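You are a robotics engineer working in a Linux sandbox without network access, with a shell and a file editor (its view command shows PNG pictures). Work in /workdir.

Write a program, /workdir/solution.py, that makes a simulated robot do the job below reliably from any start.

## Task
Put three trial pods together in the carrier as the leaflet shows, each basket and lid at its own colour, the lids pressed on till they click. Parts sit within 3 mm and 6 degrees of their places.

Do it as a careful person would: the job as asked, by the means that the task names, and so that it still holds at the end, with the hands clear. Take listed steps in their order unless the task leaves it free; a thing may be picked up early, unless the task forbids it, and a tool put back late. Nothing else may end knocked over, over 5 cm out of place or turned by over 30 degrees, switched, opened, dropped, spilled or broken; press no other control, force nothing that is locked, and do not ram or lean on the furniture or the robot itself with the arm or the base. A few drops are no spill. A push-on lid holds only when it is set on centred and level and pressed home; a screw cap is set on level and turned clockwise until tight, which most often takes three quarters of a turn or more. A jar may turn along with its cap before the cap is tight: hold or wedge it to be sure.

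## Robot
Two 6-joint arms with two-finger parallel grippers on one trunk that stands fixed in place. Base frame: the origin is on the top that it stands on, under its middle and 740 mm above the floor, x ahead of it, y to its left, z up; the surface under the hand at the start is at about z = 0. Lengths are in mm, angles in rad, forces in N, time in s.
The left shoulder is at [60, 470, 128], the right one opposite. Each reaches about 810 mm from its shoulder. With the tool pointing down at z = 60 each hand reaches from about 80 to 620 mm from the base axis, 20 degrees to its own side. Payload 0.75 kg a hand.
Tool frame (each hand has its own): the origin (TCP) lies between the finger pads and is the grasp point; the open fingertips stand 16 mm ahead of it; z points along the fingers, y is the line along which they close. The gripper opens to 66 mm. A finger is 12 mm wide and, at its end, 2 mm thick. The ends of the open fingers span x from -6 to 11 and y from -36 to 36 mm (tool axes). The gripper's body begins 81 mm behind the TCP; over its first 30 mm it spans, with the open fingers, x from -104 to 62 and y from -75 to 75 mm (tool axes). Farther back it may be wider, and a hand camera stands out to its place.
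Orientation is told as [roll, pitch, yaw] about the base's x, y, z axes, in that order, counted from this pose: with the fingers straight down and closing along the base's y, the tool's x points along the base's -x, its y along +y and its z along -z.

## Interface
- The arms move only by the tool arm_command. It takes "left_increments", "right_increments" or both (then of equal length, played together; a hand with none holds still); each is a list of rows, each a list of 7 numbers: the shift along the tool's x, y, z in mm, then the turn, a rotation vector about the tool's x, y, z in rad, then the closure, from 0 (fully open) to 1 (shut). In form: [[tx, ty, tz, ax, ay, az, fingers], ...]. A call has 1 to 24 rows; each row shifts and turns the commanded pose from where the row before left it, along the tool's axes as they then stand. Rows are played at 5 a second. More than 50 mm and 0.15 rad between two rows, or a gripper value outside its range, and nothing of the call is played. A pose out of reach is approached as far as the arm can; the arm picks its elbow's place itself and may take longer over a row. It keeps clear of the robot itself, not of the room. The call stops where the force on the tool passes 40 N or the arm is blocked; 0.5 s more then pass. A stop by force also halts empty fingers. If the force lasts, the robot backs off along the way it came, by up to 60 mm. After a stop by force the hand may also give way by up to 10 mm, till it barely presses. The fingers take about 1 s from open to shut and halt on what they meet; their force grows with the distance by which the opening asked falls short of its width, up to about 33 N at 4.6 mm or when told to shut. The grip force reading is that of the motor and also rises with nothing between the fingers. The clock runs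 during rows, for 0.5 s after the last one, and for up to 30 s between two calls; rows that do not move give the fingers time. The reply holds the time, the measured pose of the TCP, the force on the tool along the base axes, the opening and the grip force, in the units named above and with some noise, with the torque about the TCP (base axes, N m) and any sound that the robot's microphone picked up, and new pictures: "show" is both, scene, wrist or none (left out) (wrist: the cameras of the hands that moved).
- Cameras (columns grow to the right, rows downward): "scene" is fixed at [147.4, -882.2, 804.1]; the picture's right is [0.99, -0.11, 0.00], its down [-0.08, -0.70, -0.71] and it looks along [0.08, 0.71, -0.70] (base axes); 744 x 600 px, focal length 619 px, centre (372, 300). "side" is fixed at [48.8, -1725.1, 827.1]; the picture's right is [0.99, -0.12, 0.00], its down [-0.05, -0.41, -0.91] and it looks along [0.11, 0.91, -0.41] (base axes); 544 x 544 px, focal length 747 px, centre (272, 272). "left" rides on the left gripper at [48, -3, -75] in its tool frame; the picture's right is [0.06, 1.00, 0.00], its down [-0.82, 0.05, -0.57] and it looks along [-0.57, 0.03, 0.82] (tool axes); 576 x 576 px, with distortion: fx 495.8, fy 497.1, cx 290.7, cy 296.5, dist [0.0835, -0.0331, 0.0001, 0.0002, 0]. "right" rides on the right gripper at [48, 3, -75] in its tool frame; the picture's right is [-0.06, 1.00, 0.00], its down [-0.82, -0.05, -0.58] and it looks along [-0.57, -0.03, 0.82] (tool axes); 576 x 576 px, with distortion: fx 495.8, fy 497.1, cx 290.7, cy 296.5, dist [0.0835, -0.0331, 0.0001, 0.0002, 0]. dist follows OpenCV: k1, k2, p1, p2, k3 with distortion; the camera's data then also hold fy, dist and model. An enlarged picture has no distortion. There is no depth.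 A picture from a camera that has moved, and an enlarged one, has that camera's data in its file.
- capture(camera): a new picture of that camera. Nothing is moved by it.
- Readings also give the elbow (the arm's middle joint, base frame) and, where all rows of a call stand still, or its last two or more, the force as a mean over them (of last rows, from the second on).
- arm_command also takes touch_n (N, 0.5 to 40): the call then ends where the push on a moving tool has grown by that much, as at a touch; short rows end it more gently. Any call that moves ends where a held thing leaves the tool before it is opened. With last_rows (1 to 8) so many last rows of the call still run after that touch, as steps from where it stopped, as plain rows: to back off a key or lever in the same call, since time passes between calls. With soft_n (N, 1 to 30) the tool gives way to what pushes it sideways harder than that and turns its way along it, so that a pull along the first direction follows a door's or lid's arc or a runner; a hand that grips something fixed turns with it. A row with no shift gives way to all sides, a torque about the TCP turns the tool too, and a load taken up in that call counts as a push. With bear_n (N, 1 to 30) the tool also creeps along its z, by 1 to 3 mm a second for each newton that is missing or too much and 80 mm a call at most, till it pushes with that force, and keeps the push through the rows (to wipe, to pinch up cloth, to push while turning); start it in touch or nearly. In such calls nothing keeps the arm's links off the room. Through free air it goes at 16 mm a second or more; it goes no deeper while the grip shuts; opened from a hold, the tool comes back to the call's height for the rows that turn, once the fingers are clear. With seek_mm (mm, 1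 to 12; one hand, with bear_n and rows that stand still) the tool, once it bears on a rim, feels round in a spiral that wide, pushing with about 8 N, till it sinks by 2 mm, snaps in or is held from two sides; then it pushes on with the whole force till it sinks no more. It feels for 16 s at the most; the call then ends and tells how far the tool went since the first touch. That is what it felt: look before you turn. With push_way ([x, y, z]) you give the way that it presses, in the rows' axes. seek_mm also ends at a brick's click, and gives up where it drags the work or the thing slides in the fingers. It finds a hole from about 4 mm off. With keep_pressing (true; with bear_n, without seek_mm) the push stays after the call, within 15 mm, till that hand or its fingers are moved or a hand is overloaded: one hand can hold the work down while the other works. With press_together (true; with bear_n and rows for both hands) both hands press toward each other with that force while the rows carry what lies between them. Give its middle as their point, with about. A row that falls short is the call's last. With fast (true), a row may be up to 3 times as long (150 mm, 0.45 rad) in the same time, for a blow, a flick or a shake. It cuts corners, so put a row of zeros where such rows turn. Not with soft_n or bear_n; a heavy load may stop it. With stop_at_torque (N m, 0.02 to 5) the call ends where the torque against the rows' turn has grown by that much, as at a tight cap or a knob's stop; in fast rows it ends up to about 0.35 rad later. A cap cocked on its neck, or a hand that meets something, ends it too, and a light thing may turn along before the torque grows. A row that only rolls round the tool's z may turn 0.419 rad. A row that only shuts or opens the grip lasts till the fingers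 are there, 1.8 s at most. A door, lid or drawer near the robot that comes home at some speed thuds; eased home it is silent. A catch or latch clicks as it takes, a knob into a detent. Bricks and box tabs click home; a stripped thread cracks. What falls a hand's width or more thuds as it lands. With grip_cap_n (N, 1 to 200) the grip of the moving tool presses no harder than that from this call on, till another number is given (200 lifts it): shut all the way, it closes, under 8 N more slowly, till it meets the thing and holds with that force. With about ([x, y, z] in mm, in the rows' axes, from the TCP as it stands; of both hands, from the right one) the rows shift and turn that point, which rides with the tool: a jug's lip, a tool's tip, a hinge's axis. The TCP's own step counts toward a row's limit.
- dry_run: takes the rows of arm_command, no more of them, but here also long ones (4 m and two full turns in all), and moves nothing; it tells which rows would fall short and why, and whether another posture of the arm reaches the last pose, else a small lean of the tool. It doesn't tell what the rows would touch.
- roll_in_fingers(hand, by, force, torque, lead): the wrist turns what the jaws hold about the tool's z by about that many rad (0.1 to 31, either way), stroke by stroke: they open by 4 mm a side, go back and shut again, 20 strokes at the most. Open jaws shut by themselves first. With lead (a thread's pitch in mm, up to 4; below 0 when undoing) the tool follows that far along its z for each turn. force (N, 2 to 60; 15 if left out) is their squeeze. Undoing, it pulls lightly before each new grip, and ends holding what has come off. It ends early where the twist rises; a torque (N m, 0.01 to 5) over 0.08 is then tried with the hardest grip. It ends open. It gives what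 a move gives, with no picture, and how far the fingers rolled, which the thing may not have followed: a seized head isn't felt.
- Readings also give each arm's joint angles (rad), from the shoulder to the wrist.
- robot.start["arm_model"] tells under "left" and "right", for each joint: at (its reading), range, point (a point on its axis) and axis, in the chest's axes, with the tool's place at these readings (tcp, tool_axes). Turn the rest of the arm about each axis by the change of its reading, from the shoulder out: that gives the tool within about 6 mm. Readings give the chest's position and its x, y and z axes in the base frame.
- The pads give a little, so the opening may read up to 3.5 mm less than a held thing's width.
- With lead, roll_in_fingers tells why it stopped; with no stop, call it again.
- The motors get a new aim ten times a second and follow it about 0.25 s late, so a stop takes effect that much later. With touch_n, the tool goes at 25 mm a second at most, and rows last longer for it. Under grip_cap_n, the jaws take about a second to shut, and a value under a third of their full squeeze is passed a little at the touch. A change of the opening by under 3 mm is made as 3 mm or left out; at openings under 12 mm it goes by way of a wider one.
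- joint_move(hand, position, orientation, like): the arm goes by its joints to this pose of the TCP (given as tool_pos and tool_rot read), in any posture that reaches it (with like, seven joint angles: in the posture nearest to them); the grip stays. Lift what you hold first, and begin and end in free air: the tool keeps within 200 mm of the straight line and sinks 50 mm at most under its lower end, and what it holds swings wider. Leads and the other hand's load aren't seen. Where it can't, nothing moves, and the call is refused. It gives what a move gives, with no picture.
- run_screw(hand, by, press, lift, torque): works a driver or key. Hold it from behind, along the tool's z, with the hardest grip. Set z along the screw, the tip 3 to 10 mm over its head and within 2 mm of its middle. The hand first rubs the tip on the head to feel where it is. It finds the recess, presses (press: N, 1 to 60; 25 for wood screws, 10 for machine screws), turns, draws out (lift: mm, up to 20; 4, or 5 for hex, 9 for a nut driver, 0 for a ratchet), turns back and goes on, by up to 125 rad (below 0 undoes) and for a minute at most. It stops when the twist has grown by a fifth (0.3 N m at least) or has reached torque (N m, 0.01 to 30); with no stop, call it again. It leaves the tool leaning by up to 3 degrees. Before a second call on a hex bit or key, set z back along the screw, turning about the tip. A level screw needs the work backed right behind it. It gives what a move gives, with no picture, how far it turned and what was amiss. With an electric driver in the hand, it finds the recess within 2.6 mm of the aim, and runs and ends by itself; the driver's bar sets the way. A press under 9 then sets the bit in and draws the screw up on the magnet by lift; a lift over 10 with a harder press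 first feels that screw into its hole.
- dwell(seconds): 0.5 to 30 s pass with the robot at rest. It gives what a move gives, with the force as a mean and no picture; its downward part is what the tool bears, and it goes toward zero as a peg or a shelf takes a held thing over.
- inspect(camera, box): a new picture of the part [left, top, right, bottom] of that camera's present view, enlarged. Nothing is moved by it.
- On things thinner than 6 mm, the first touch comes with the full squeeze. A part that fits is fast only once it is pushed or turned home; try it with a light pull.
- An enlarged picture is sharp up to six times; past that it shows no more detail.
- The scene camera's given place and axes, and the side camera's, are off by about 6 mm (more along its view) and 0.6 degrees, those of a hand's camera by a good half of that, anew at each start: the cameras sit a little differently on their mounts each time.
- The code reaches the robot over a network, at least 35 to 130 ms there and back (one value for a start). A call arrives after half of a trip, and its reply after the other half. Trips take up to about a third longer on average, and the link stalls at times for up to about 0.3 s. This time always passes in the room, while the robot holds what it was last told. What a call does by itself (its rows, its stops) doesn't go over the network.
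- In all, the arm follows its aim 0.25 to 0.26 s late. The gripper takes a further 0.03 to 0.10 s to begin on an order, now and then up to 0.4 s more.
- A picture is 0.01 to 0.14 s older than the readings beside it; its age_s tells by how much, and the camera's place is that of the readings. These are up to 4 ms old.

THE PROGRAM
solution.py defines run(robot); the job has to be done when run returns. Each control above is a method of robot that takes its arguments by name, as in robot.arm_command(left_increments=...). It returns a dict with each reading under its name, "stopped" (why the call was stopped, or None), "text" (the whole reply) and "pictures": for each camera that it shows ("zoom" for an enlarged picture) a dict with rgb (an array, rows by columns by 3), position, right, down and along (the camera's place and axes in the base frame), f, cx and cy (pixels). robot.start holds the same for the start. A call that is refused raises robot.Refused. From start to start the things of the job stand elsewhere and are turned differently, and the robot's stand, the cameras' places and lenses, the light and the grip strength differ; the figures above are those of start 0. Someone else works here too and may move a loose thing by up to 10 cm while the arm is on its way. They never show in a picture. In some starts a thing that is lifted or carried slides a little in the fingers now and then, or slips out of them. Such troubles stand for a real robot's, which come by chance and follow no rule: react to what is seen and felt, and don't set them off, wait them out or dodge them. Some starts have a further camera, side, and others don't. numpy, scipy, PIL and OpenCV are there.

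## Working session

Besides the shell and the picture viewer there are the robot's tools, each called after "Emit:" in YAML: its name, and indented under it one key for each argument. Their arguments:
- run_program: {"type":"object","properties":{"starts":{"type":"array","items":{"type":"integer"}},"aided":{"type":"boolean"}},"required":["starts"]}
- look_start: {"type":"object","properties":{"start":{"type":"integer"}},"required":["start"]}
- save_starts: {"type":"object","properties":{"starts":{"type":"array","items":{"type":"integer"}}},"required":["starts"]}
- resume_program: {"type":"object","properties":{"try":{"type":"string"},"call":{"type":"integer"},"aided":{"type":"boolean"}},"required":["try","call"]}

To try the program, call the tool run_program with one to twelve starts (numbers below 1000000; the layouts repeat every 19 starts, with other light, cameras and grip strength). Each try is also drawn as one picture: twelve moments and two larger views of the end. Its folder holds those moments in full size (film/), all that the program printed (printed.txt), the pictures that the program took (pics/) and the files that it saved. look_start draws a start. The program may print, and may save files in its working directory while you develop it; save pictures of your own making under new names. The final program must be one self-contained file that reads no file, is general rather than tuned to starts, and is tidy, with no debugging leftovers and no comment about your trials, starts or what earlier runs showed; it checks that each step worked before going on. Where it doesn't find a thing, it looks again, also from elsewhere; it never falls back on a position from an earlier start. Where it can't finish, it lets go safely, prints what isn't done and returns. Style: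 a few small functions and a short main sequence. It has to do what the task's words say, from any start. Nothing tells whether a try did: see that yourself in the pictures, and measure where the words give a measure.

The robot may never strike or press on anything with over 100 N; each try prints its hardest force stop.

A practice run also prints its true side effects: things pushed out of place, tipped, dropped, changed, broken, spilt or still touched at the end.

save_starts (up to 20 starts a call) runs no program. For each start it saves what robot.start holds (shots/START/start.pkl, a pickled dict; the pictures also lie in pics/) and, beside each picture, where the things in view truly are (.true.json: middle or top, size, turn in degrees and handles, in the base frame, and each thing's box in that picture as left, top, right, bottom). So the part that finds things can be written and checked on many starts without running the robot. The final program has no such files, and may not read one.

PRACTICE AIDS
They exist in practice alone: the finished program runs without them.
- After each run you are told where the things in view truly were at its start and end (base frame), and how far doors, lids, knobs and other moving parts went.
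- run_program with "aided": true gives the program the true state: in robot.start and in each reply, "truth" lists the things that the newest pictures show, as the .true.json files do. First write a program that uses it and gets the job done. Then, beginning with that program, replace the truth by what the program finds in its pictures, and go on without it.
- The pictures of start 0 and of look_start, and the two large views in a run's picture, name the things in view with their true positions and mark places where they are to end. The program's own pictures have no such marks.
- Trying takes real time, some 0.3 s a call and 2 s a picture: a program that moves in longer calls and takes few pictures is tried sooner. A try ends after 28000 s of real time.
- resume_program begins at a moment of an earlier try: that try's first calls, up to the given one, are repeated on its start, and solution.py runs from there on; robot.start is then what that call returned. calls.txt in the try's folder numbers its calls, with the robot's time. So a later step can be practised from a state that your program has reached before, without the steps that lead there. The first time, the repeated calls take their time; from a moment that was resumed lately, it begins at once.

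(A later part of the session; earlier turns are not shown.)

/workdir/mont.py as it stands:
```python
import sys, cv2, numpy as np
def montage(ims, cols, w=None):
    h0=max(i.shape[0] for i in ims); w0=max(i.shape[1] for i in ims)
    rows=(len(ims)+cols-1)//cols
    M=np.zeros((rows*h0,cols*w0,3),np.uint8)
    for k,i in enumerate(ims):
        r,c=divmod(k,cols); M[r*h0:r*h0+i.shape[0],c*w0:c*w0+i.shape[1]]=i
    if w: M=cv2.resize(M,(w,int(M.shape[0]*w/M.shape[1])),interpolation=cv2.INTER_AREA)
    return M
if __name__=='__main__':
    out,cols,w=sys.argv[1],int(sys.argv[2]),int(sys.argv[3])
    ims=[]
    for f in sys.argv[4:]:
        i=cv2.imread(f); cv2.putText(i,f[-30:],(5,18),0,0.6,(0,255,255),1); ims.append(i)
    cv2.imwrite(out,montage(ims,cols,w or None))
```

View /workdir/tmp/a.png

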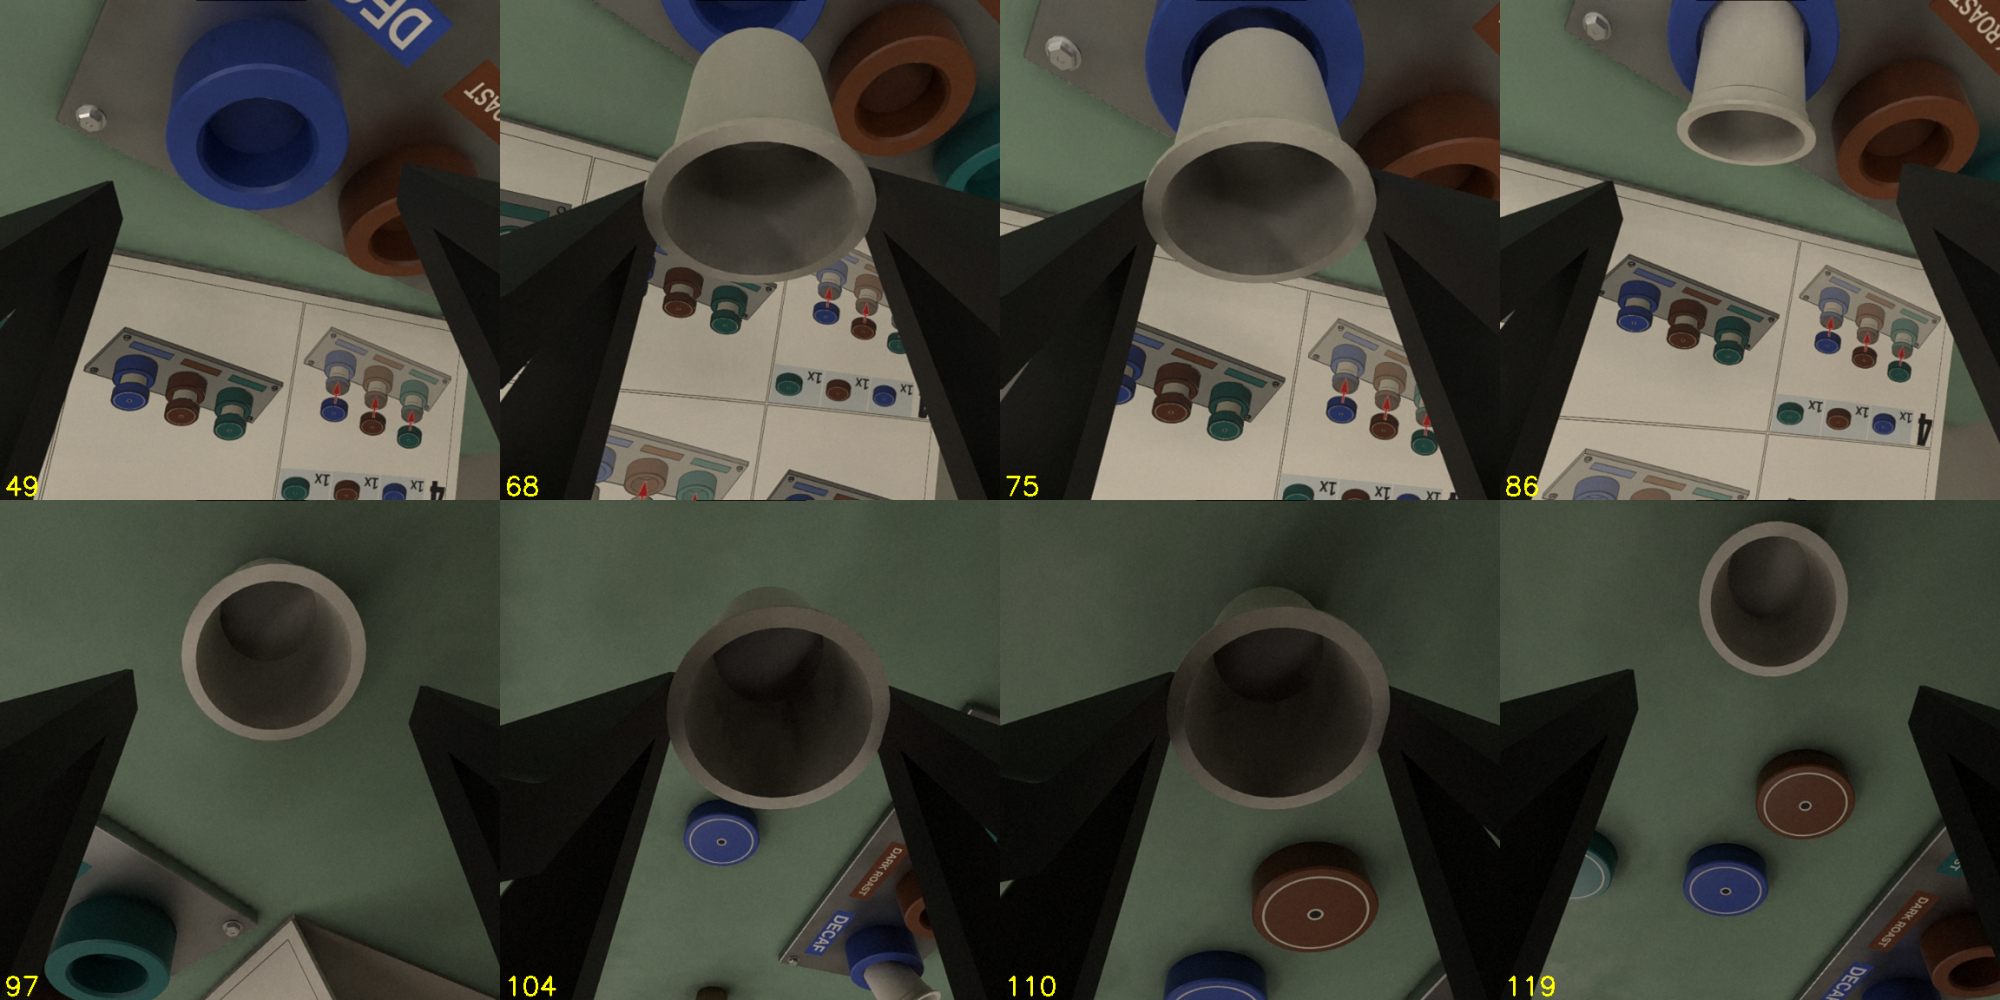

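```bash
cd /workdir && ls && cat build.sh && wc -l src/*.py dev.py && cat src/a_geo.py src/b_vis.py
```

```text
__pycache__
ba.py
ba2.py
base.py
build.sh
core.py
dev.py
ed.py
kin.py
lay.py
mont.py
pics
pv.py
replay.py
runs
shots
solution.py
src
start0
t1.py
t2.py
t3.py
t4.py
t5.py
t6.py
t7.py
t8.py
tmp
vis0.py
x1.py
x2.py
#!/bin/bash
# build.sh [extra.py] : dev build ; build.sh final : clean build (note lines dropped)
cd /workdir
cat src/*.py | grep -v '^ *note(' > core.py
if [ "$1" = final ]; then cp core.py solution.py; else cat src/*.py $1 dev.py > solution.py; fi
python -m py_compile solution.py core.py
   92 src/a_geo.py
  166 src/b_vis.py
  122 src/c_arm.py
  134 src/d_world.py
  263 src/e_task.py
   36 dev.py
  813 total
"""Puts three pods together in the carrier: cups, then baskets, then lids pressed till they click.

Lengths are in mm and angles in rad; a pose is a 4 x 4 matrix in the base frame.
"""
from collections import namedtuple
from functools import lru_cache
from itertools import product

import cv2
import numpy as np
from numpy.linalg import inv, norm
from scipy.ndimage import gaussian_filter1d, maximum_filter
from scipy.optimize import least_squares
from scipy.spatial.transform import Rotation

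COLOURS = ('blue', 'brown', 'teal')

# grip: height on the part at which it is taken; bite: how far the fingertips reach past that;
# seat: height of its foot in the finished pod; rims: (radius, top, bottom, kind of edge).
Shape = namedtuple('Shape', 'radius height grip bite seat rims')
SHAPES = {
    'socket': Shape(32, 34, 0, 0, 0, [(31.7, 33.6, 8.3, 'fade'), (20.3, 31.9, 31.9, 'brighten')]),
    'cup': Shape(25, 45, 44, 10, 14, [(25.15, 45, 44.5, 'any'), (21.2, 45, 45, 'brighten')]),
    'basket': Shape(24, 41, 37, 4.5, 27, [(23.5, 40.4, 32, 'fade'), (20, 41, 41, 'tint')]),
    'lid': Shape(28, 16, 10, 6, 55.5, [(22.5, 16, 16, 'line'), (27.3, 14.7, 0.7, 'fade'), (2.95, 16, 16, 'line')]),
}
OPENING, TIP, WRIST, REACH = 66, 16, 200, 582
UP, DOWN = np.array([0, 0, 1.0]), np.diag([-1.0, 1, -1, 1])


class Trouble(Exception):
    """A step that did not work and is worth another try."""


class Lost(Exception):
    """A pod that cannot be finished."""


# ---------------------------------------------------------------- geometry

def frame(shift=(0, 0, 0), turn=(0, 0, 0)):
    pose = np.eye(4)
    pose[:3, :3], pose[:3, 3] = Rotation.from_rotvec(turn).as_matrix(), shift
    return pose


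def split(pose):
    return pose[:3, 3].copy(), Rotation.from_matrix(pose[:3, :3]).as_rotvec()


def carry(pose, points):
    return np.asarray(points) @ pose[:3, :3].T + pose[:3, 3]


def raised(pose, by):
    return frame((0, 0, by)) @ pose


def pointing(point, yaw, lean):
    """The tool at the point, facing along yaw, its fingers leaning that way from straight down."""
    return frame(point, (0, 0, yaw)) @ frame(turn=(0, -lean, 0)) @ DOWN


def between(start, goal, stride=30, swing=0.12):
    """Evenly spaced poses on the straight way to the goal."""
    shift, turn = split(inv(start) @ goal)
    steps = int(max(norm(shift) / stride, norm(turn) / swing)) + 1
    return [start @ frame(shift * k / steps, turn * k / steps) for k in range(1, steps + 1)]


def finger(side, opening, length=60):
    """Points on the outline of one finger, in the tool frame."""
    return np.array([(x * (6 + 0.25 * d), side * (opening / 2 + y * (2 + 0.4 * d)), TIP - d)
                     for d in range(0, length + 1, 10) for x in (-1, 0, 1) for y in (0, 1)])


HULL = np.vstack([finger(-1, OPENING), finger(1, OPENING),
                  list(product(np.linspace(-104, 62, 6), np.linspace(-75, 75, 5), [-81]))])


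def fit(misfit, spread, scale, start=None, rounds=4):
    """Robust least squares for unknowns that lie within about their spread of zero."""
    spread = np.asarray(spread, float)
    x = np.zeros(len(spread)) if start is None else start.copy()
    for _ in range(rounds):
        r = misfit(x)
        slope = np.stack([(misfit(x + 1e-4 * d) - r) / 1e-4 for d in np.diag(spread)], 1)
        weighted = slope.T / (1 + (r / scale) ** 2)
        x -= spread * np.linalg.solve(weighted @ slope + np.eye(len(x)), weighted @ r + x / spread)
    return x


# ---------------------------------------------------------------- pictures

def ramp(value, zero, one):
    return np.clip((value - zero) / (one - zero), 0, 1).astype(np.float32)


def sample(image, pixels):
    return cv2.remap(image, pixels.astype(np.float32), None, cv2.INTER_LINEAR)


class View:
    """A hand camera's picture, with what is needed to tell where it was taken."""

    def __init__(self, arm, picture):
        self.arm, self.state, self.opening = arm, arm.state(), arm.read('gripper_width')
        self.focal = np.array([picture['f'], picture.get('fy', picture['f'])])
        self.centre = np.array([picture['cx'], picture['cy']]) - 0.5
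        self.bend = picture.get('dist', (0, 0))
        rgb = picture['rgb'].astype(np.float32)
        log = np.log(cv2.GaussianBlur(rgb, (0, 0), 1.2) + 4)
        self.green, cool = log[..., 1] - (log[..., 0] + log[..., 2]) / 2, log[..., 2] - log[..., 0]
        table = (abs(self.green - 0.195) < 0.075) & (abs(cool) < 0.25) & (log[..., 1] > 3.9)
        cast = float(np.median(cool[table])) if table.mean() > 0.03 else 0.0
        self.rgb, self.cool, self.light = rgb, cool - cast, rgb.mean(2)
        self.tint = rgb[..., 2] - rgb[..., 0] * np.float32(np.exp(cast))
        self.clear = np.ones_like(self.light)
        for side in (-1, 1):
            outline = self.pixels(carry(inv(arm.mount), finger(side, self.opening)))
            outline = cv2.convexHull(outline.astype(np.int32))
            cv2.fillPoly(self.clear, [outline], 0)
            cv2.polylines(self.clear, [outline], True, 0, 36)

    def pose(self):
        return self.arm.camera(self.state)

    def pixels(self, points):
        ray = points[..., :2] / np.maximum(points[..., 2:], 1)
        r2 = np.minimum((ray ** 2).sum(-1, keepdims=True), 1.2)
        return self.centre + self.focal * ray * (1 + self.bend[0] * r2 + self.bend[1] * r2 ** 2)

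    def from_above(self, grid):
        """For each surface, how far the picture shows it at the points of a level grid."""
        camera = self.pose()
        pixels = self.pixels(carry(inv(camera), grid))
        offset = grid - camera[:3, 3]
        seen = sample(self.clear, pixels) * (norm(offset[..., :2], axis=-1) < -1.7 * offset[..., 2])
        green, cool, light = (sample(channel, pixels) for channel in (self.green, self.cool, self.light))
        cold, plain = ramp(cool, 0.15, 0.35), ramp(abs(cool + 0.04), 0.35, 0.22)
        maps = dict(teal=cold * ramp(green, 0.02, 0.12), blue=cold * ramp(green, 0.1, 0),
                    brown=ramp(cool, -0.2, -0.35) * ramp(green, 0.12, 0.04), light=np.log(light + 4),
                    table=plain * ramp(green, 0.09, 0.13), grey=plain * ramp(green, 0.13, 0.09), seen=1)
        return {name: seen * share for name, share in maps.items()}


def level_grid(centre, half, step, z):
    span = np.arange(-half, half, step)
    return np.stack(np.meshgrid(centre[0] + span, centre[1] + span, [z], indexing='ij'), -1)[:, :, 0]


def likeness(kind, colour, ring):
    """How well the rings round each point of a view from above match such a part."""
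    if kind == 'cup':
        rim = ring('light', 21, 25) - np.maximum(ring('light', 14, 19), ring('light', 27, 31))
        signs, spill = [ring('grey', 0, 24), ring('table', 27, 33) + 0.35, rim * 5], ring('grey', 26, 30)
    elif kind == 'basket':
        collar = ring(colour, 20.5, 24)
        signs = [ring('brown', 0, 18), ring('brown', 0, 3.2), collar + 0.2, ring('table', 26, 32) + 0.35]
        spill = ring(colour, 25, 29) + 1 - collar
    elif kind == 'lid':
        signs = [ring(colour, 6, 20), ring(colour, 20, 27) + 0.25, 1.3 - ring(colour, 0, 3.2)]
        spill = ring(colour, 29, 34)
    else:
        hollow = ring('light', 23, 31) - ring('light', 15, 20)
        signs, spill = [ring(colour, 23, 32), ring('grey', 35, 42) + 0.4, hollow * 8], ring(colour, 34, 40)
    return np.minimum.reduce(signs) - 0.3 * spill


def candidates(view, kind, step=2):
    """Colours and places at which a part of this kind may be standing."""
    camera, height = view.pose(), SHAPES[kind].height
    drop = camera[2, 3] - height
    grid = level_grid(camera[:2, 3] + 1.2 * drop * camera[:2, 2], 1.2 * drop, step, height)
    maps, radius = view.from_above(grid), step * np.hypot(*np.mgrid[-21:22, -21:22])

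    @lru_cache(None)
    def share(name, inner, outer):
        kernel = ((radius >= inner) & (radius < outer)).astype(np.float32)
        return cv2.filter2D(maps[name], -1, kernel / kernel.sum(), borderType=cv2.BORDER_CONSTANT)

    def ring(name, inner, outer):
        return share(name, inner, outer) / np.maximum(share('seen', inner, outer), 0.05)

    in_view = share('seen', 0, 28) > 0.6
    for colour in [None] if kind == 'cup' else COLOURS:
        score = cv2.GaussianBlur(likeness(kind, colour, ring) * in_view, (0, 0), 1)
        for point in grid[(score == maximum_filter(score, 19)) & (score > 0.4)]:
            yield colour, point[:2]


def trace(view, rim, colour, pose, reach):
    """Follows one rim of a part whose pose in the camera frame is roughly known.

    Returns the rim's points, their pixels, the normals there, and how many points were in view.
    """
    radius, top, bottom, edge = rim
    angle = np.linspace(0, 2 * np.pi, 72 if radius > 5 else 18, endpoint=False)
    outward = np.c_[np.cos(angle), np.sin(angle), 0 * angle]
    points = outward * radius
    points[:, 2] = np.where(outward @ inv(pose)[:3, 3] > radius, bottom, top)
    pixels = view.pixels(carry(pose, points))
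    along = view.pixels(carry(pose, points + 0.01 * np.cross((0, 0, 1), outward))) - pixels
    along /= norm(along, axis=1, keepdims=True)
    normal = np.c_[-along[:, 1], along[:, 0]]
    steps = np.arange(-reach - 4, reach + 4.1, 0.5)
    line = pixels[:, None] + steps[:, None] * normal[:, None]
    channel = view.tint * (-1 if colour == 'brown' else 1) if edge in ('tint', 'fade') else view.rgb if edge == 'any' else view.light
    profile = sum(sample(channel, line + aside * along[:, None]) for aside in (-1.5, 0, 1.5)) / 3
    if edge == 'line':
        strength = -8 * gaussian_filter1d(profile, 3, order=2)
    elif edge == 'any':
        strength = 2 * norm(gaussian_filter1d(profile, 2, axis=1, order=1), axis=2)
    else:
        strength = (2 if edge in ('tint', 'brighten') else -2) * gaussian_filter1d(profile, 2, order=1)
    best = (strength * np.exp(-0.5 * (steps / reach) ** 2))[:, 8:-8].argmax(1) + 8
    before, peak, after = (strength[np.arange(len(best)), best + k] for k in (-1, 0, 1))
    offset = steps[best] + 0.25 * np.clip((before - after) / np.minimum(before - 2 * peak + after, -1e-6), -2, 2)
    found = pixels + offset[:, None] * normal
    in_view = (sample(view.clear, np.stack([pixels, found])) > 0.99).all(0)
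    good = in_view & (peak > 1.5) & (1.05 * peak >= np.maximum(before, after))
    return points[good], found[good], normal[good], in_view.sum()


def measure(view, kind, colour, guess, doubt=6, tilt=0.06):
    """The pose of a part's foot in the camera frame and the share of its rims that agree with it."""
    shape, x = SHAPES[kind], np.zeros(5)
    top, foot = guess @ frame((0, 0, shape.height)), frame((0, 0, -shape.height))

    def posed(x):
        return top @ frame(x[:3], (*x[3:], 0)) @ foot

    def misfit(x):
        return ((view.pixels(carry(posed(x), points)) - found) * normals).sum(1)

    for reach in np.geomspace(max(doubt * view.focal[0] / norm(top[:3, 3]), 6), 2, 5):
        *traces, in_view = zip(*(trace(view, rim, colour, posed(x), reach) for rim in shape.rims))
        points, found, normals = map(np.concatenate, traces)
        if len(points) < 25:
            return guess, 0.0
        x = fit(misfit, (20, 20, 15, tilt, tilt), reach / 4, x)
    return posed(x), (abs(misfit(x)) < 0.5 + 80 / norm(top[:3, 3])).sum() / max(sum(in_view), 80)


def fingertips(views):
    """Pixels of the four corners of the open fingertips: what stays dark in all the views."""
    bright = np.percentile([cv2.GaussianBlur(view.light, (0, 0), 0.7) for view in views], 75, axis=0)
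    corners = []
    for inward, left, rim in ((1, 0, np.s_[170:, :40]), (-1, 340, np.s_[170:, -40:])):
        patch = bright[120:330, left:left + 236]
        dark, light = np.percentile(patch, [15, 70])
        labels = cv2.connectedComponents((patch < dark + 0.35 * (light - dark)).astype(np.uint8))[1]
        blob = np.argwhere(labels == np.bincount(labels[rim].ravel())[1:].argmax() + 1)[:, ::-1] + (left, 120)
        for way in ((inward, -1.5), (inward, 0.05)):
            corners.append(blob[blob @ way >= (blob @ way).max() - 0.6].mean(0))
    return np.array(corners)
```

```bash
cd /workdir && cat src/c_arm.py src/d_world.py
```

```text
# ---------------------------------------------------------------- arms

class Arm:
    """One arm, steered by where its tool truly is rather than by where the motors read it."""

    # Likely size of the joints' zero errors, the tool's offset and the camera's turn on its mount.
    DOUBT = np.array([0.01, 0.01, 0, 0.01, 0.04, 0.04, 0.04, 8, 5, 2, 0.006, 0.006, 0.006]) + 1e-9

    def __init__(self, robot, side):
        self.robot, self.side, self.reply = robot, side, robot.start
        self.model = robot.start['arm_model'][side]
        self.chest = np.array(robot.start['chest position'])
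        self.shoulder = self.chest + self.model['point'][1]
        self.error, self.closure = np.zeros(len(self.DOUBT)), 0.0
        picture, camera = robot.start['pictures'][side], np.eye(4)
        camera[:3] = np.transpose([picture[key] for key in ('right', 'down', 'along', 'position')])
        self.mount = inv(self.reading()) @ frame(*split(camera))

    def read(self, name):
        return self.reply[f'{self.side}_{name}']

    def reading(self):
        return frame(self.read('tool_pos'), Rotation.from_euler('xyz', self.read('tool_rot')).as_rotvec()) @ DOWN

    def state(self):
        """The tool's pose as read, and the direction of and a point on each joint's axis."""
        chain, axes, points = frame(self.chest), [], []
        angles = np.subtract(self.read('joint angles'), self.model['at'])
        for axis, point, angle in zip(np.array(self.model['axis']), np.array(self.model['point']), angles):
            axes.append(chain[:3, :3] @ axis)
            points.append(carry(chain, point))
            chain = chain @ frame(point, axis * angle) @ frame(-point)
        return self.reading(), np.array(axes), np.array(points)

    def tool(self, state=None, error=None):
        reading, axes, points = state or self.state()
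        error = self.error if error is None else error
        turns = Rotation.from_rotvec(axes * error[:7, None]).as_matrix()
        pose = reading @ frame(error[7:10])
        for turn, point in zip(turns[::-1], points[::-1]):
            pose[:3] = turn @ pose[:3]
            pose[:3, 3] += point - turn @ point
        return pose

    def camera(self, state, error=None):
        error = self.error if error is None else error
        return self.tool(state, error) @ self.mount @ frame(turn=error[10:])

    def find_mount(self, views):
        """Corrects the camera's place on the hand by where it sees the fingertips."""
        tips, corners = [(x, y * OPENING / 2, TIP) for y in (-1, 1) for x in (5, -5)], fingertips(views)
        shift = fit(lambda x: (views[0].pixels(carry(inv(frame(x) @ self.mount), tips)) - corners).ravel(),
                    (4, 4, 4), 5, rounds=8)
        self.mount = frame(shift) @ self.mount

    def outward(self, point):
        return np.arctan2(*(np.asarray(point)[:2] - self.shoulder[:2])[::-1])

    def around(self, swing, radius, z, lean):
        """A pose at this radius from the shoulder, swung from straight ahead toward the other arm."""
        yaw = -np.sign(self.shoulder[1]) * swing
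        return pointing((*(self.shoulder[:2] + radius * np.array([np.cos(yaw), np.sin(yaw)])), z), yaw, lean)

    def reaches(self, pose):
        return norm(carry(pose, (0, 0, -WRIST)) - self.shoulder) < REACH

    def rows(self, poses):
        """Rows that lead through these true poses."""
        skew = inv(self.tool()) @ self.reading()
        poses = [self.reading()] + [pose @ skew for pose in poses]
        return [[*np.concatenate(split(inv(a) @ b)).tolist(), self.closure] for a, b in zip(poses, poses[1:])]

    def allows(self, poses):
        return 'every row is in reach' in self.robot.dry_run(**{self.side + '_increments': self.rows(poses)})['text']

    def play(self, rows, **options):
        self.reply = self.robot.arm_command(**{self.side + '_increments': rows}, show='none', **options)
        return self.reply

    def step(self, poses, rest=3):
        if self.play(self.rows(poses) + [[0] * 6 + [self.closure]] * rest)['stopped']:
            raise Trouble(f"the {self.side} arm stopped: {self.reply['stopped']}")

    def move(self, goal):
        """Goes straight to the goal, making up for the arm's sag on the way."""
        for _ in range(12):
            poses = between(self.tool(), goal)
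            self.step(poses[:6])
            if len(poses) <= 6 and norm(self.tool()[:3, 3] - goal[:3, 3]) < 12:
                return
        raise Trouble(f'the {self.side} arm does not get to {goal[:3, 3].round()}')

    def approach(self, goal, way=UP, within=0.7):
        """Comes to the goal from the given side, advancing only while on line; tells whether it got there.

        The joints stick, so the steps get shorter toward the end and errors are undone bit by bit.
        """
        before = np.inf
        for tries in range(30):
            pose = self.tool()
            left = (pose - goal)[:3, 3] @ way
            aside = (pose - goal)[:3, 3] - left * way
            on_line = norm(aside) < within * (1 + tries / 15) + 0.1 * max(left, 0)
            blocked = before - left < 0.5 and self.read('ft_force')[2] > 9
            if left < 0.7 and on_line or blocked:
                break
            advance = max(0.55 * left, min(left, 3), 0) if on_line else 0
            turn = split(inv(pose) @ goal)[1]
            self.step(between(pose, frame(-advance * way - 0.7 * aside) @ pose @ frame(turn=0.7 * turn), 12))
            before = left
        note('   approach', tries, round(left, 1), aside, blocked)
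        return left < 2.5

    def grip(self, opening, **options):
        self.closure = 1 - opening / OPENING
        self.play([[0] * 6 + [self.closure]] * 3, **options)
        return self.read('gripper_width')

    def look(self):
        return View(self, self.robot.capture(camera=self.side)['pictures'][self.side])


# ---------------------------------------------------------------- the bench

Sighting = namedtuple('Sighting', 'arm state pose kind foot quality')


def located(sighting, error=None):
    """A sighting's place on the level of its top, its pose, and its distance from the camera."""
    camera, height = sighting.arm.camera(sighting.state, error), SHAPES[sighting.kind].height
    pose = camera @ sighting.pose
    ray = carry(pose, (0, 0, height)) - camera[:3, 3]
    return (camera[:3, 3] + ray * (sighting.foot + height - camera[2, 3]) / ray[2])[:2], pose, norm(ray)


class Part:
    """A part or a socket, with the sightings of it since it was last moved."""

    def __init__(self, kind, colour, place):
        self.kind, self.colour, self.shape = kind, colour, SHAPES[kind]
        self.place, self.foot, self.sightings = place, 0.0, []

    def __str__(self):
        return f'{self.colour or "empty"} {self.kind}'

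    def spot(self, arm=None):
        """Where it stands, going by the closest look, and by one of this arm's if there is any."""
        if not self.sightings:
            return self.place
        return located(min(self.sightings, key=lambda s: (s.arm is not arm, norm(s.pose[:3, 3]))))[0]


class Bench:
    """All that is known of the things on the table."""

    def __init__(self, robot):
        self.arms = [Arm(robot, side) for side in ('right', 'left')]
        self.parts, self.groups, self.leaflet = [], [], None
        self.pods = {colour: [] for colour in COLOURS}

    def calibrate(self):
        """Finds the arms' errors that make all sightings of a thing agree, upright and at its height."""
        groups = [group for group in self.groups if group]

        def misfit(x):
            errors, out = dict(zip(self.arms, x.reshape(2, -1))), []
            for group in groups:
                places, poses, ranges = map(np.array, zip(*(located(s, errors[s.arm]) for s in group)))
                noise = (0.15 + 0.0012 * ranges) * [2.5 if s.kind == 'socket' else 1 for s in group]
                apart = places - np.average(places, 0, noise ** -2)
                rise = poses[:, 2, 3] - [s.foot for s in group]
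                out.append(np.c_[apart, rise / 3, poses[:, :2, 2] * 20] / noise[:, None])
            return np.concatenate(out).ravel()

        x = np.concatenate([arm.error for arm in self.arms])
        for scale in (2, 2) if x.any() else (30, 10, 4, 2, 2):
            x = fit(misfit, np.tile(Arm.DOUBT, 2), scale, x, rounds=1)
        for arm, error in zip(self.arms, x.reshape(2, -1)):
            arm.error = error

    def sight(self, view, kind, colour, place, foot=0.0, give=5):
        """A sighting of such a part standing at about this place, or None."""
        pose, quality = measure(view, kind, colour, inv(view.pose()) @ frame((*place, foot)))
        sighting = Sighting(view.arm, view.state, pose, kind, foot, quality)
        _, pose, distance = located(sighting)
        if quality > (0.45 if kind == 'socket' else 0.65) and abs(pose[2, 3] - foot) < give + 0.015 * distance:
            return sighting

    def discover(self, view, give=5):
        found = ((colour, self.sight(view, kind, colour, place, give=give))
                 for kind in SHAPES for colour, place in candidates(view, kind))
        return [(colour, sighting) for colour, sighting in found if sighting]

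    def gather(self, found, gap):
        """Takes like sightings within the gap for one part; of unlike ones that overlap, the better counts."""
        for colour, sighting in sorted(found, key=lambda f: ((f[0], f[1].kind) == ('brown', 'basket'), -f[1].quality)):
            place = located(sighting)[0]
            near = [part for part in self.parts if norm(part.spot() - place) < 45]
            if not near:
                near = [Part(sighting.kind, colour, place)]
                self.parts += near
                self.groups.append(near[0].sightings)
            if (near[0].kind, near[0].colour) == (sighting.kind, colour) and norm(near[0].spot() - place) < gap:
                near[0].sightings.append(sighting)

    def loose(self, kind, colour):
        """The known parts that would serve for this place in a pod, from right to left."""
        built = sum(self.pods.values(), [])
        return sorted((part for part in self.parts if part.kind == kind and part.colour in (colour, None)
                       and part not in built), key=lambda part: part.spot()[1])

    def moved(self, part, place, foot):
        part.place, part.foot, part.sightings = place, foot, []
        self.groups.append(part.sightings)

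    def check(self, view, part):
        """Looks for a part where it should be, and notes what was seen."""
        sighting = self.sight(view, part.kind, part.colour, part.spot(view.arm), part.foot)
        if sighting:
            if norm(located(sighting)[0] - part.spot(view.arm)) > 4:
                self.moved(part, None, part.foot)
            part.sightings.append(sighting)
            self.calibrate()
        return sighting

    def find_leaflet(self, views, step=5):
        """Finds the middle of the leaflet's front edge: it hides the table, which shows on three sides of it."""
        grid = level_grid((500, 0), 600, step, 0)
        maps = [view.from_above(grid) for view in views]
        table, seen = (np.max([m[name] for m in maps], 0) for name in ('table', 'seen'))
        best, (x, y) = 1.5, step * np.mgrid[-55:56, -55:56]
        for yaw in np.arange(-0.6, 0.6, 0.02):
            deep, aside = x * np.cos(yaw) + y * np.sin(yaw), abs(y * np.cos(yaw) - x * np.sin(yaw))
            zones = ((seen - 3 * table, (deep > 0) & (deep < 100) & (aside < 210)),
                     (table, (deep > -20) & (deep <= 0) & (aside < 210)),
                     (table, (deep > 0) & (deep < 60) & (aside >= 210) & (aside < 240)))
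            score = sum(cv2.filter2D(sign, -1, zone / zone.sum()) for sign, zone in zones) * (grid[..., 0] > 250)
            if score.max() > best:
                best, self.leaflet = score.max(), frame(grid.reshape(-1, 3)[score.argmax()], (0, 0, yaw))

    def clearance(self, points, but=()):
        """About how near these points come to the leaflet, the carrier or any other part."""
        gaps = [100]
        if self.leaflet is not None:
            deep, aside, z = carry(inv(self.leaflet), points).T
            gaps.append(np.maximum.reduce([abs(aside) - 210, 0.45 * z - 0.89 * deep, z - 265]).min())
        for part in self.parts:
            away = points[:, :2] - part.spot()
            if part.kind == 'socket':
                gaps.append(np.maximum.reduce([abs(away[:, 0] + 12) - 65, abs(away[:, 1]) - 55, points[:, 2] - 8]).min())
            if part not in but:
                above = points[:, 2] - part.foot - part.shape.height
                gaps.append(np.maximum(norm(away, axis=1) - part.shape.radius, above).min())
        return min(gaps)
```

```bash
cd /workdir && cat src/e_task.py dev.py replay.py pv.py ed.py
```

```text
# ---------------------------------------------------------------- planning and travel

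SURVEY = [(swing, 200, 260, -0.35) for swing in (0.1, 0.6, 1.1, 1.55)] + \
         [(swing, 400, 280, 0.0) for swing in (1.4, 1.05, 0.7, 0.35, 0.0)]
PARK = (0.0, 250, 260, 0.0)
LEANS = (0.0, 0.2, 0.35, 0.5, 0.65, -0.25, -0.5)
HEADROOM = 100
Grasp = namedtuple('Grasp', 'arm lean yaw_from yaw_to')


def grip_pose(shape, place, foot, yaw, lean):
    return pointing((*place, foot + shape.grip), yaw, lean) @ frame((0, 0, shape.bite - TIP))


def aloft(pose, shape):
    """The pose straight above, at which such a part hangs clear of all else."""
    return raised(pose, HEADROOM + shape.grip + TIP - shape.bite - pose[2, 3])


def travel(bench, arm, goal):
    """Rises above the parts and goes to the goal, by a bend toward the shoulder if the leaflet is in the way."""
    if arm.tool()[2, 3] < HEADROOM + TIP - 10:
        arm.move(raised(arm.tool(), HEADROOM + TIP + 10 - arm.tool()[2, 3]))
    start, routes = arm.tool(), []
    middle = start @ frame(*(0.5 * x for x in split(inv(start) @ goal)))
    radius = middle[:3, 3] - (*arm.shoulder[:2], middle[2, 3])
    for bend in (0, 50, 100, 150):
        via = frame(-bend * radius / norm(radius)) @ middle
        points = np.vstack([carry(pose, HULL) for pose in between(start, via) + between(via, goal)])
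        routes.append((min(bench.clearance(points, bench.parts), 25) - 0.03 * bend, [via, goal] if bend else [goal]))
    for pose in max(routes, key=lambda route: route[0])[1]:
        arm.move(pose)


def make_way(bench, arm=None):
    """Parks all arms but this one."""
    for other in bench.arms:
        if other is not arm and norm(other.tool()[:3, 3] - other.around(*PARK)[:3, 3]) > 30:
            travel(bench, other, other.around(*PARK))


def yaws(bench, arm, part, place, foot, lean, but):
    """(cost, yaw, pose) for the ways in which this arm reaches the part at that place, best first."""
    ways = []
    for turn in np.linspace(-1.5, 1.5, 11):
        yaw = arm.outward(place) + turn
        pose = grip_pose(part.shape, place, foot, yaw, lean)
        if arm.reaches(aloft(pose, part.shape)):
            gap = bench.clearance(carry(pose, HULL), but)
            ways.append((abs(turn) * (1 + 4 * abs(lean)) + 0.03 * max(20 - gap, 0) ** 2, yaw, pose))
    return sorted(ways, key=lambda way: way[0])


def plan(bench, part, place, foot):
    """The handiest grasp with which one arm can bring the part to the place, or None."""
    options, verdicts = [], {}
    but = [other for other in bench.parts if min(norm(other.spot() - end) for end in (place, part.spot())) < 20]
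    for arm, lean in product(bench.arms, LEANS):
        here = yaws(bench, arm, part, part.spot(), part.foot, lean, but)
        there = yaws(bench, arm, part, place, foot, lean, but)
        options += [(3 * abs(lean) + a[0] + b[0], Grasp(arm, lean, a[1], b[1]), (a[2], b[2]))
                    for a, b in product(here[:5], there[:3])]

    def allowed(arm, pose):
        key = arm, pose.tobytes()
        if key not in verdicts:
            make_way(bench, arm)
            verdicts[key] = arm.allows([aloft(pose, part.shape), pose])
        return verdicts[key]

    for cost, grasp, poses in sorted(options, key=lambda option: option[0]):
        if all(allowed(grasp.arm, pose) for pose in poses):
            note('plan', part, part.spot(), '->', place, grasp.arm.side, 'lean', grasp.lean, 'turns', np.array([grasp.yaw_from - grasp.arm.outward(part.spot()), grasp.yaw_to - grasp.arm.outward(place)]), 'cost', round(cost, 1), 'dry', len(verdicts))
            return grasp


def free_spot(bench, part):
    """A clear place on the table that both arms reach well."""
    ring = 45 * np.array([(np.cos(a), np.sin(a), 0) for a in np.arange(0, 6.2, 0.4)])
    spots = level_grid((280, 0), 180, 20, 0).reshape(-1, 3)
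    return min(spots, key=lambda spot: max(norm(spot - arm.shoulder) for arm in bench.arms)
               + 10 * max(30 - bench.clearance(spot + ring, [part]), 0) + 2 * max(180 - spot[0], 0))[:2]


# ---------------------------------------------------------------- looking

def survey(bench):
    """Looks over the whole table with both hands, which also tells each arm's errors."""
    views = []
    for arm in bench.arms:
        make_way(bench, arm)
        for station in SURVEY:
            arm.move(arm.around(*station))
            views.append(arm.look())
        arm.find_mount(views[-len(SURVEY):])
    found = [find for view in views for find in bench.discover(view, give=25)]
    for gap in (45, 8):
        bench.parts, bench.groups = [], []
        bench.gather(found, gap)
        bench.calibrate()
    bench.find_leaflet(views)
    note('survey', [(str(p), p.spot().round().tolist()) for p in bench.parts], bench.leaflet is not None and split(bench.leaflet))


def find(bench, kind, colour):
    """The loose parts of this kind and colour; if none is known, looks for one where the hands have last been."""
    active = max(bench.arms, key=lambda arm: arm.reply['clock'])
    last = active.tool()[:2, 3]
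    for arm, station in sorted(product(bench.arms, SURVEY), key=lambda s: (
            s[0] is not active, norm(s[0].around(*s[1])[:2, 3] - last))):
        if bench.loose(kind, colour):
            break
        make_way(bench, arm)
        travel(bench, arm, arm.around(*station))
        bench.gather(bench.discover(arm.look()), 8)
        note('  search', arm.side, station, [(str(p), p.spot()) for p in bench.loose(kind, colour)])
    if not bench.loose(kind, colour):
        raise Lost(f'no {kind} is to be found for the {colour} pod')
    return bench.loose(kind, colour)


def examine(bench, arm, part, yaw, lean, back=70):
    """A close look at the part from that far behind its grip: its pose, or None if it is not there."""
    arm.move(grip_pose(part.shape, part.spot(arm), part.foot, yaw, lean) @ frame((0, 0, -back)))
    sighting = bench.check(arm.look(), part)
    note('  look', part, back, sighting and (located(sighting)[0], located(sighting)[1][2, 3].round(1), np.degrees(located(sighting)[1][:2, 2]), round(sighting.quality, 2)))
    return located(sighting)[1] if sighting else None


def in_hand(arm, part, expected):
    """The pose of the held part in the tool frame."""
    view = arm.look()
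    camera = inv(arm.tool()) @ view.pose()
    pose, quality = measure(view, part.kind, part.colour, inv(camera) @ expected)
    note('  held', split(inv(expected) @ camera @ pose)[0], np.degrees(split(inv(expected) @ camera @ pose)[1]), round(quality, 2))
    if quality < 0.3:
        raise Trouble(f'the {part} is not seen in the hand')
    return camera @ pose


# ---------------------------------------------------------------- handling

def take(bench, part, grasp):
    arm, lean, yaw, _ = grasp
    travel(bench, arm, aloft(grip_pose(part.shape, part.spot(arm), part.foot, yaw, lean), part.shape))
    for back in (70, 30):
        if examine(bench, arm, part, yaw, lean, back) is None:
            raise Trouble(f'the {part} is not where it was')
    goal = grip_pose(part.shape, part.spot(arm), part.foot, yaw, lean)
    if not arm.approach(goal, -goal[:3, 2], 1.2):
        raise Trouble(f'the fingers do not get round the {part}')
    width = arm.grip(0, grip_cap_n=15 if part.kind == 'cup' else 200)
    note('  grip', width)
    if abs(width + 2.5 - 2 * part.shape.radius) > 4:
        raise Trouble(f'the {part} is not between the fingers')
    arm.move(aloft(goal, part.shape))


def put(bench, part, grasp, place, foot):
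    """Sets the held part down there, lets go, and returns its pose as then seen."""
    arm, lean, _, yaw = grasp
    travel(bench, arm, aloft(grip_pose(part.shape, place, foot, yaw, lean), part.shape))
    held = inv(grip_pose(part.shape, (0, 0), 0, 0, lean))
    below = max([0] + [other.foot + other.shape.height for other in bench.parts
                       if other is not part and norm(other.spot() - place) < 20])
    for z, within in ((below + 8, 1.2), (foot + (0 if part.kind == 'lid' else 1), 0.7)):
        held = in_hand(arm, part, held)
        arm.approach(frame((*place, z), (0, 0, yaw)) @ inv(held), within=within)
    arm.grip(OPENING)
    bench.moved(part, place, foot)
    arm.move(raised(arm.tool(), 35))
    pose = examine(bench, arm, part, yaw, lean)
    if pose is None:
        raise Trouble(f'the {part} does not stand where it was put')
    return pose


def press(bench, lid, grasp):
    """Presses on the lid's middle with the fingertips, harder and harder, till it clicks."""
    arm, lean, _, yaw = grasp
    arm.grip(24, grip_cap_n=200)
    goal = pointing((*lid.spot(arm), lid.foot + lid.shape.height + 2), yaw, lean) @ frame((5 * np.sign(lean), 0, -TIP))
    arm.approach(goal, within=1)
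    way = arm.tool()[:3, :3].T @ pointing((0, 0, 0), arm.outward(lid.spot(arm)), -0.3)[:3, 2]
    clicked = False
    for force in (10, 17, 23, 29):
        reply = arm.play([[0] * 6 + [arm.closure]] * 15, bear_n=force, push_way=way.tolist())
        note('  press', force, (arm.tool() - goal)[:3, 3], arm.read('mean force'), reply.get('heard'), reply['stopped'])
        clicked = any(sound in str(reply.get('heard')) for sound in ('snap', 'click'))
        if clicked:
            break
    arm.move(raised(goal, 35))
    arm.grip(OPENING)
    examine(bench, arm, lid, yaw, lean)
    return clicked


def bring(bench, parts, base):
    """Seats one of the parts on the base, by way of the table if no one arm reaches both."""
    seat = parts[0].shape.seat
    for part in parts:
        grasp = plan(bench, part, base.spot(), seat)
        if grasp:
            break
    else:
        part, spot = parts[0], free_spot(bench, parts[0])
        grasp = plan(bench, part, spot, 0)
        if grasp:
            handle(bench, part, grasp, spot, 0)
            grasp = plan(bench, part, base.spot(), seat)
        if not grasp:
            raise Lost(f'the {part} is out of reach')
    arm = grasp.arm
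    if not any(s.arm is arm and norm(s.pose[:3, 3]) < 220 for s in base.sightings):
        travel(bench, arm, aloft(grip_pose(part.shape, base.spot(arm), seat, grasp.yaw_to, grasp.lean), part.shape))
        examine(bench, arm, base, grasp.yaw_to, grasp.lean, 90 if base.kind == 'socket' else 70)
    pose = handle(bench, part, grasp, base, seat)
    if norm(part.spot(arm) - base.spot(arm)) > 3 or abs(pose[2, 3] - seat) > 3 or norm(pose[:2, 2]) > 0.08:
        raise Trouble(f'the {part} is not seated')
    return part, grasp


def handle(bench, part, grasp, target, foot):
    """Moves the part; if that goes wrong its place is no longer known."""
    try:
        take(bench, part, grasp)
        return put(bench, part, grasp, target.spot(grasp.arm) if isinstance(target, Part) else target, foot)
    except Trouble:
        bench.parts.remove(part)
        grasp.arm.grip(OPENING)
        raise


def add(bench, kind, colour):
    """Adds the next part to the pod of this colour."""
    pod = bench.pods[colour]
    if not pod:
        pod += find(bench, 'socket', colour)[:1]
    for _ in range(4):
        try:
            part, grasp = bring(bench, find(bench, kind, colour), pod[-1])
            if kind == 'lid' and not press(bench, part, grasp):
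                raise Trouble(f'the {part} does not click')
            pod.append(part)
            return
        except Trouble as trouble:
            print(f'{trouble}; trying again')
    raise Lost(f'the {kind} of the {colour} pod is not in place')


def run(robot):
    bench = Bench(robot)
    survey(bench)
    colours = list(COLOURS)
    for kind, colour in product(('cup', 'basket', 'lid'), COLOURS):
        try:
            if colour in colours:
                add(bench, kind, colour)
        except Lost as reason:
            print(f'Not done: {reason}')
            colours.remove(colour)
    make_way(bench)
    print('All three pods are together.' if len(colours) == 3 else 'Not all done.')


# ---- development wrapper
import pickle as _pickle, time as _time, traceback as _tb
np.set_printoptions(precision=1, suppress=True, linewidth=200)
class _Spy:
    def __init__(s, robot): s.r=robot; s.start=robot.start; s.Refused=robot.Refused; s.log=[]
    def __getattr__(s, name):
        def call(**k):
            try: r=getattr(s.r,name)(**k)
            except s.r.Refused as e:
                s.log.append((name,k,str(e))); raise
            s.log.append((name,k,r)); return r
        return call
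_run=run
_N=[]
def note(*a):
    import re
    s=re.sub(r'np.float64|array','',' '.join(map(str,a))); _N.append(f'{len(SPY.log) if not getattr(SPY.r,"offline",0)==1 else SPY.r.i:4d} '+s)
    if getattr(SPY.r,'offline',0)==1: print(_N[-1][:300])
_print=print
def print(*a):
    if getattr(SPY.r,'offline',0)!=1: _N.append(f'{len(SPY.log):4d} ## '+' '.join(map(str,a)))
    _print(*a)
def run(robot):
    spy=_Spy(robot); globals()['SPY']=spy
    try: _run(spy)
    except Exception: print(_tb.format_exc()[-1500:])
    finally:
        def pack(r):
            if isinstance(r,dict) and r.get('pictures'):
                r=dict(r); r['pictures']={c:{**p,'rgb':None} for c,p in r['pictures'].items()}
            return r
        if getattr(robot,'offline',0)!=1:
            open('notes.txt','w').write('\n'.join(_N)+'\n')
            _pickle.dump(dict(start=pack(robot.start),log=[(n,k,pack(r)) for n,k,r in spy.log]),open('log.pkl','wb'))
import pickle,cv2,numpy as np
from mont import montage
np.set_printoptions(precision=2, suppress=True, linewidth=200)
def unpack(r,run,i):
    if isinstance(r,dict) and r.get('pictures'):
        r=dict(r); r['pictures']={c:{**p,'rgb':cv2.imread(p['file'])[...,::-1].copy()} for c,p in r['pictures'].items()}
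    return r
class End(BaseException): pass
class Fake:
    offline=1
    class Refused(Exception): pass
    def __init__(s,run):
        D=pickle.load(open(run+'/log.pkl','rb')); s.run=run
        for c,p in D['start']['pictures'].items(): p['file']=f'{run}/pics/000_{c}.png'
        s.start=unpack(D['start'],run,0); s.log=D['log']; s.i=0
        import glob,os
        fs=[f for f in sorted(glob.glob(run+'/pics/*.png'),key=lambda f:int(os.path.basename(f).split('_')[0])) if not os.path.basename(f).startswith('000')]
        for n,k,r in s.log:
            if isinstance(r,dict):
                for c,p in (r.get('pictures') or {}).items(): p['file']=fs.pop(0); assert c in p['file'] or c=='zoom'
    def __getattr__(s,name):
        def call(**k):
            if name=='dry_run' and (s.i>=len(s.log) or s.log[s.i][0]!=name): return dict(text='every row is in reach')
            while s.i<len(s.log) and s.log[s.i][0]=='dry_run' and name!='dry_run': s.i+=1
            if s.i>=len(s.log) or s.log[s.i][0]!=name: raise End(f'diverged at {s.i} {name}')
            s.i+=1; r=s.log[s.i-1][2]
            if isinstance(r,str): raise s.Refused(r)
            return unpack(r,s.run,s.i)
        return call
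def views(run,C,bench=None):
    """all captures of a run as (index, View), with arms set to the last reply"""
    f=Fake(run); b=bench or C.Bench(f); A={a.side:a for a in b.arms}
    for i,(n,k,r) in enumerate(f.log):
        if n=='arm_command' and not isinstance(r,str):
            for h in A:
                if h+'_increments' in k: A[h].reply=r
        if n=='capture' and k['camera'] in A:
            p=unpack(r,run,i+1)['pictures'][k['camera']]; v=C.View(A[k['camera']],p); v.rgb=p['rgb']; v.i=i; yield v
def draw(C,im,v,kind,M,col=(0,255,255)):
    a=np.linspace(0,6.283,48,endpoint=False); d=np.c_[np.cos(a),np.sin(a),0*a]
    for r,t,b,e in C.SHAPES[kind].rims:
        P=d*r; P[:,2]=np.where(d@np.linalg.inv(M)[:3,3]>r,b,t)
        for u in v.pixels(C.carry(M,P)): cv2.circle(im,tuple((u*16).astype(int)),14,col,-1,cv2.LINE_AA,4)
import sys
from replay import *
f=Fake(sys.argv[1]); ims=[]
for i in map(int,sys.argv[2:]):
    n,k,r=f.log[i-1]
    p=list(r['pictures'].values())[0]; im=cv2.imread(p['file']); cv2.putText(im,str(i),(5,570),0,1,(0,255,255),2); ims.append(im)
    P=np.array(p['position'])[:2]
    print(i,[(t['name'][-9:],t['centre'],t['tilt']) for t in r.get('truth',[]) if np.hypot(*(t['centre'][:2]-P))<130])
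cv2.imwrite('tmp/a.png',montage(ims,min(4,len(ims)),500*min(4,len(ims))))
def sub(f,a,b):
    s=open(f).read(); assert s.count(a)==1,(f,a,s.count(a)); open(f,'w').write(s.replace(a,b))
def cut(f,a,b,new):
    s=open(f).read(); i=s.index(a); j=s.index(b,i+1) if b else len(s); open(f,'w').write(s[:i]+new+s[j:])
```

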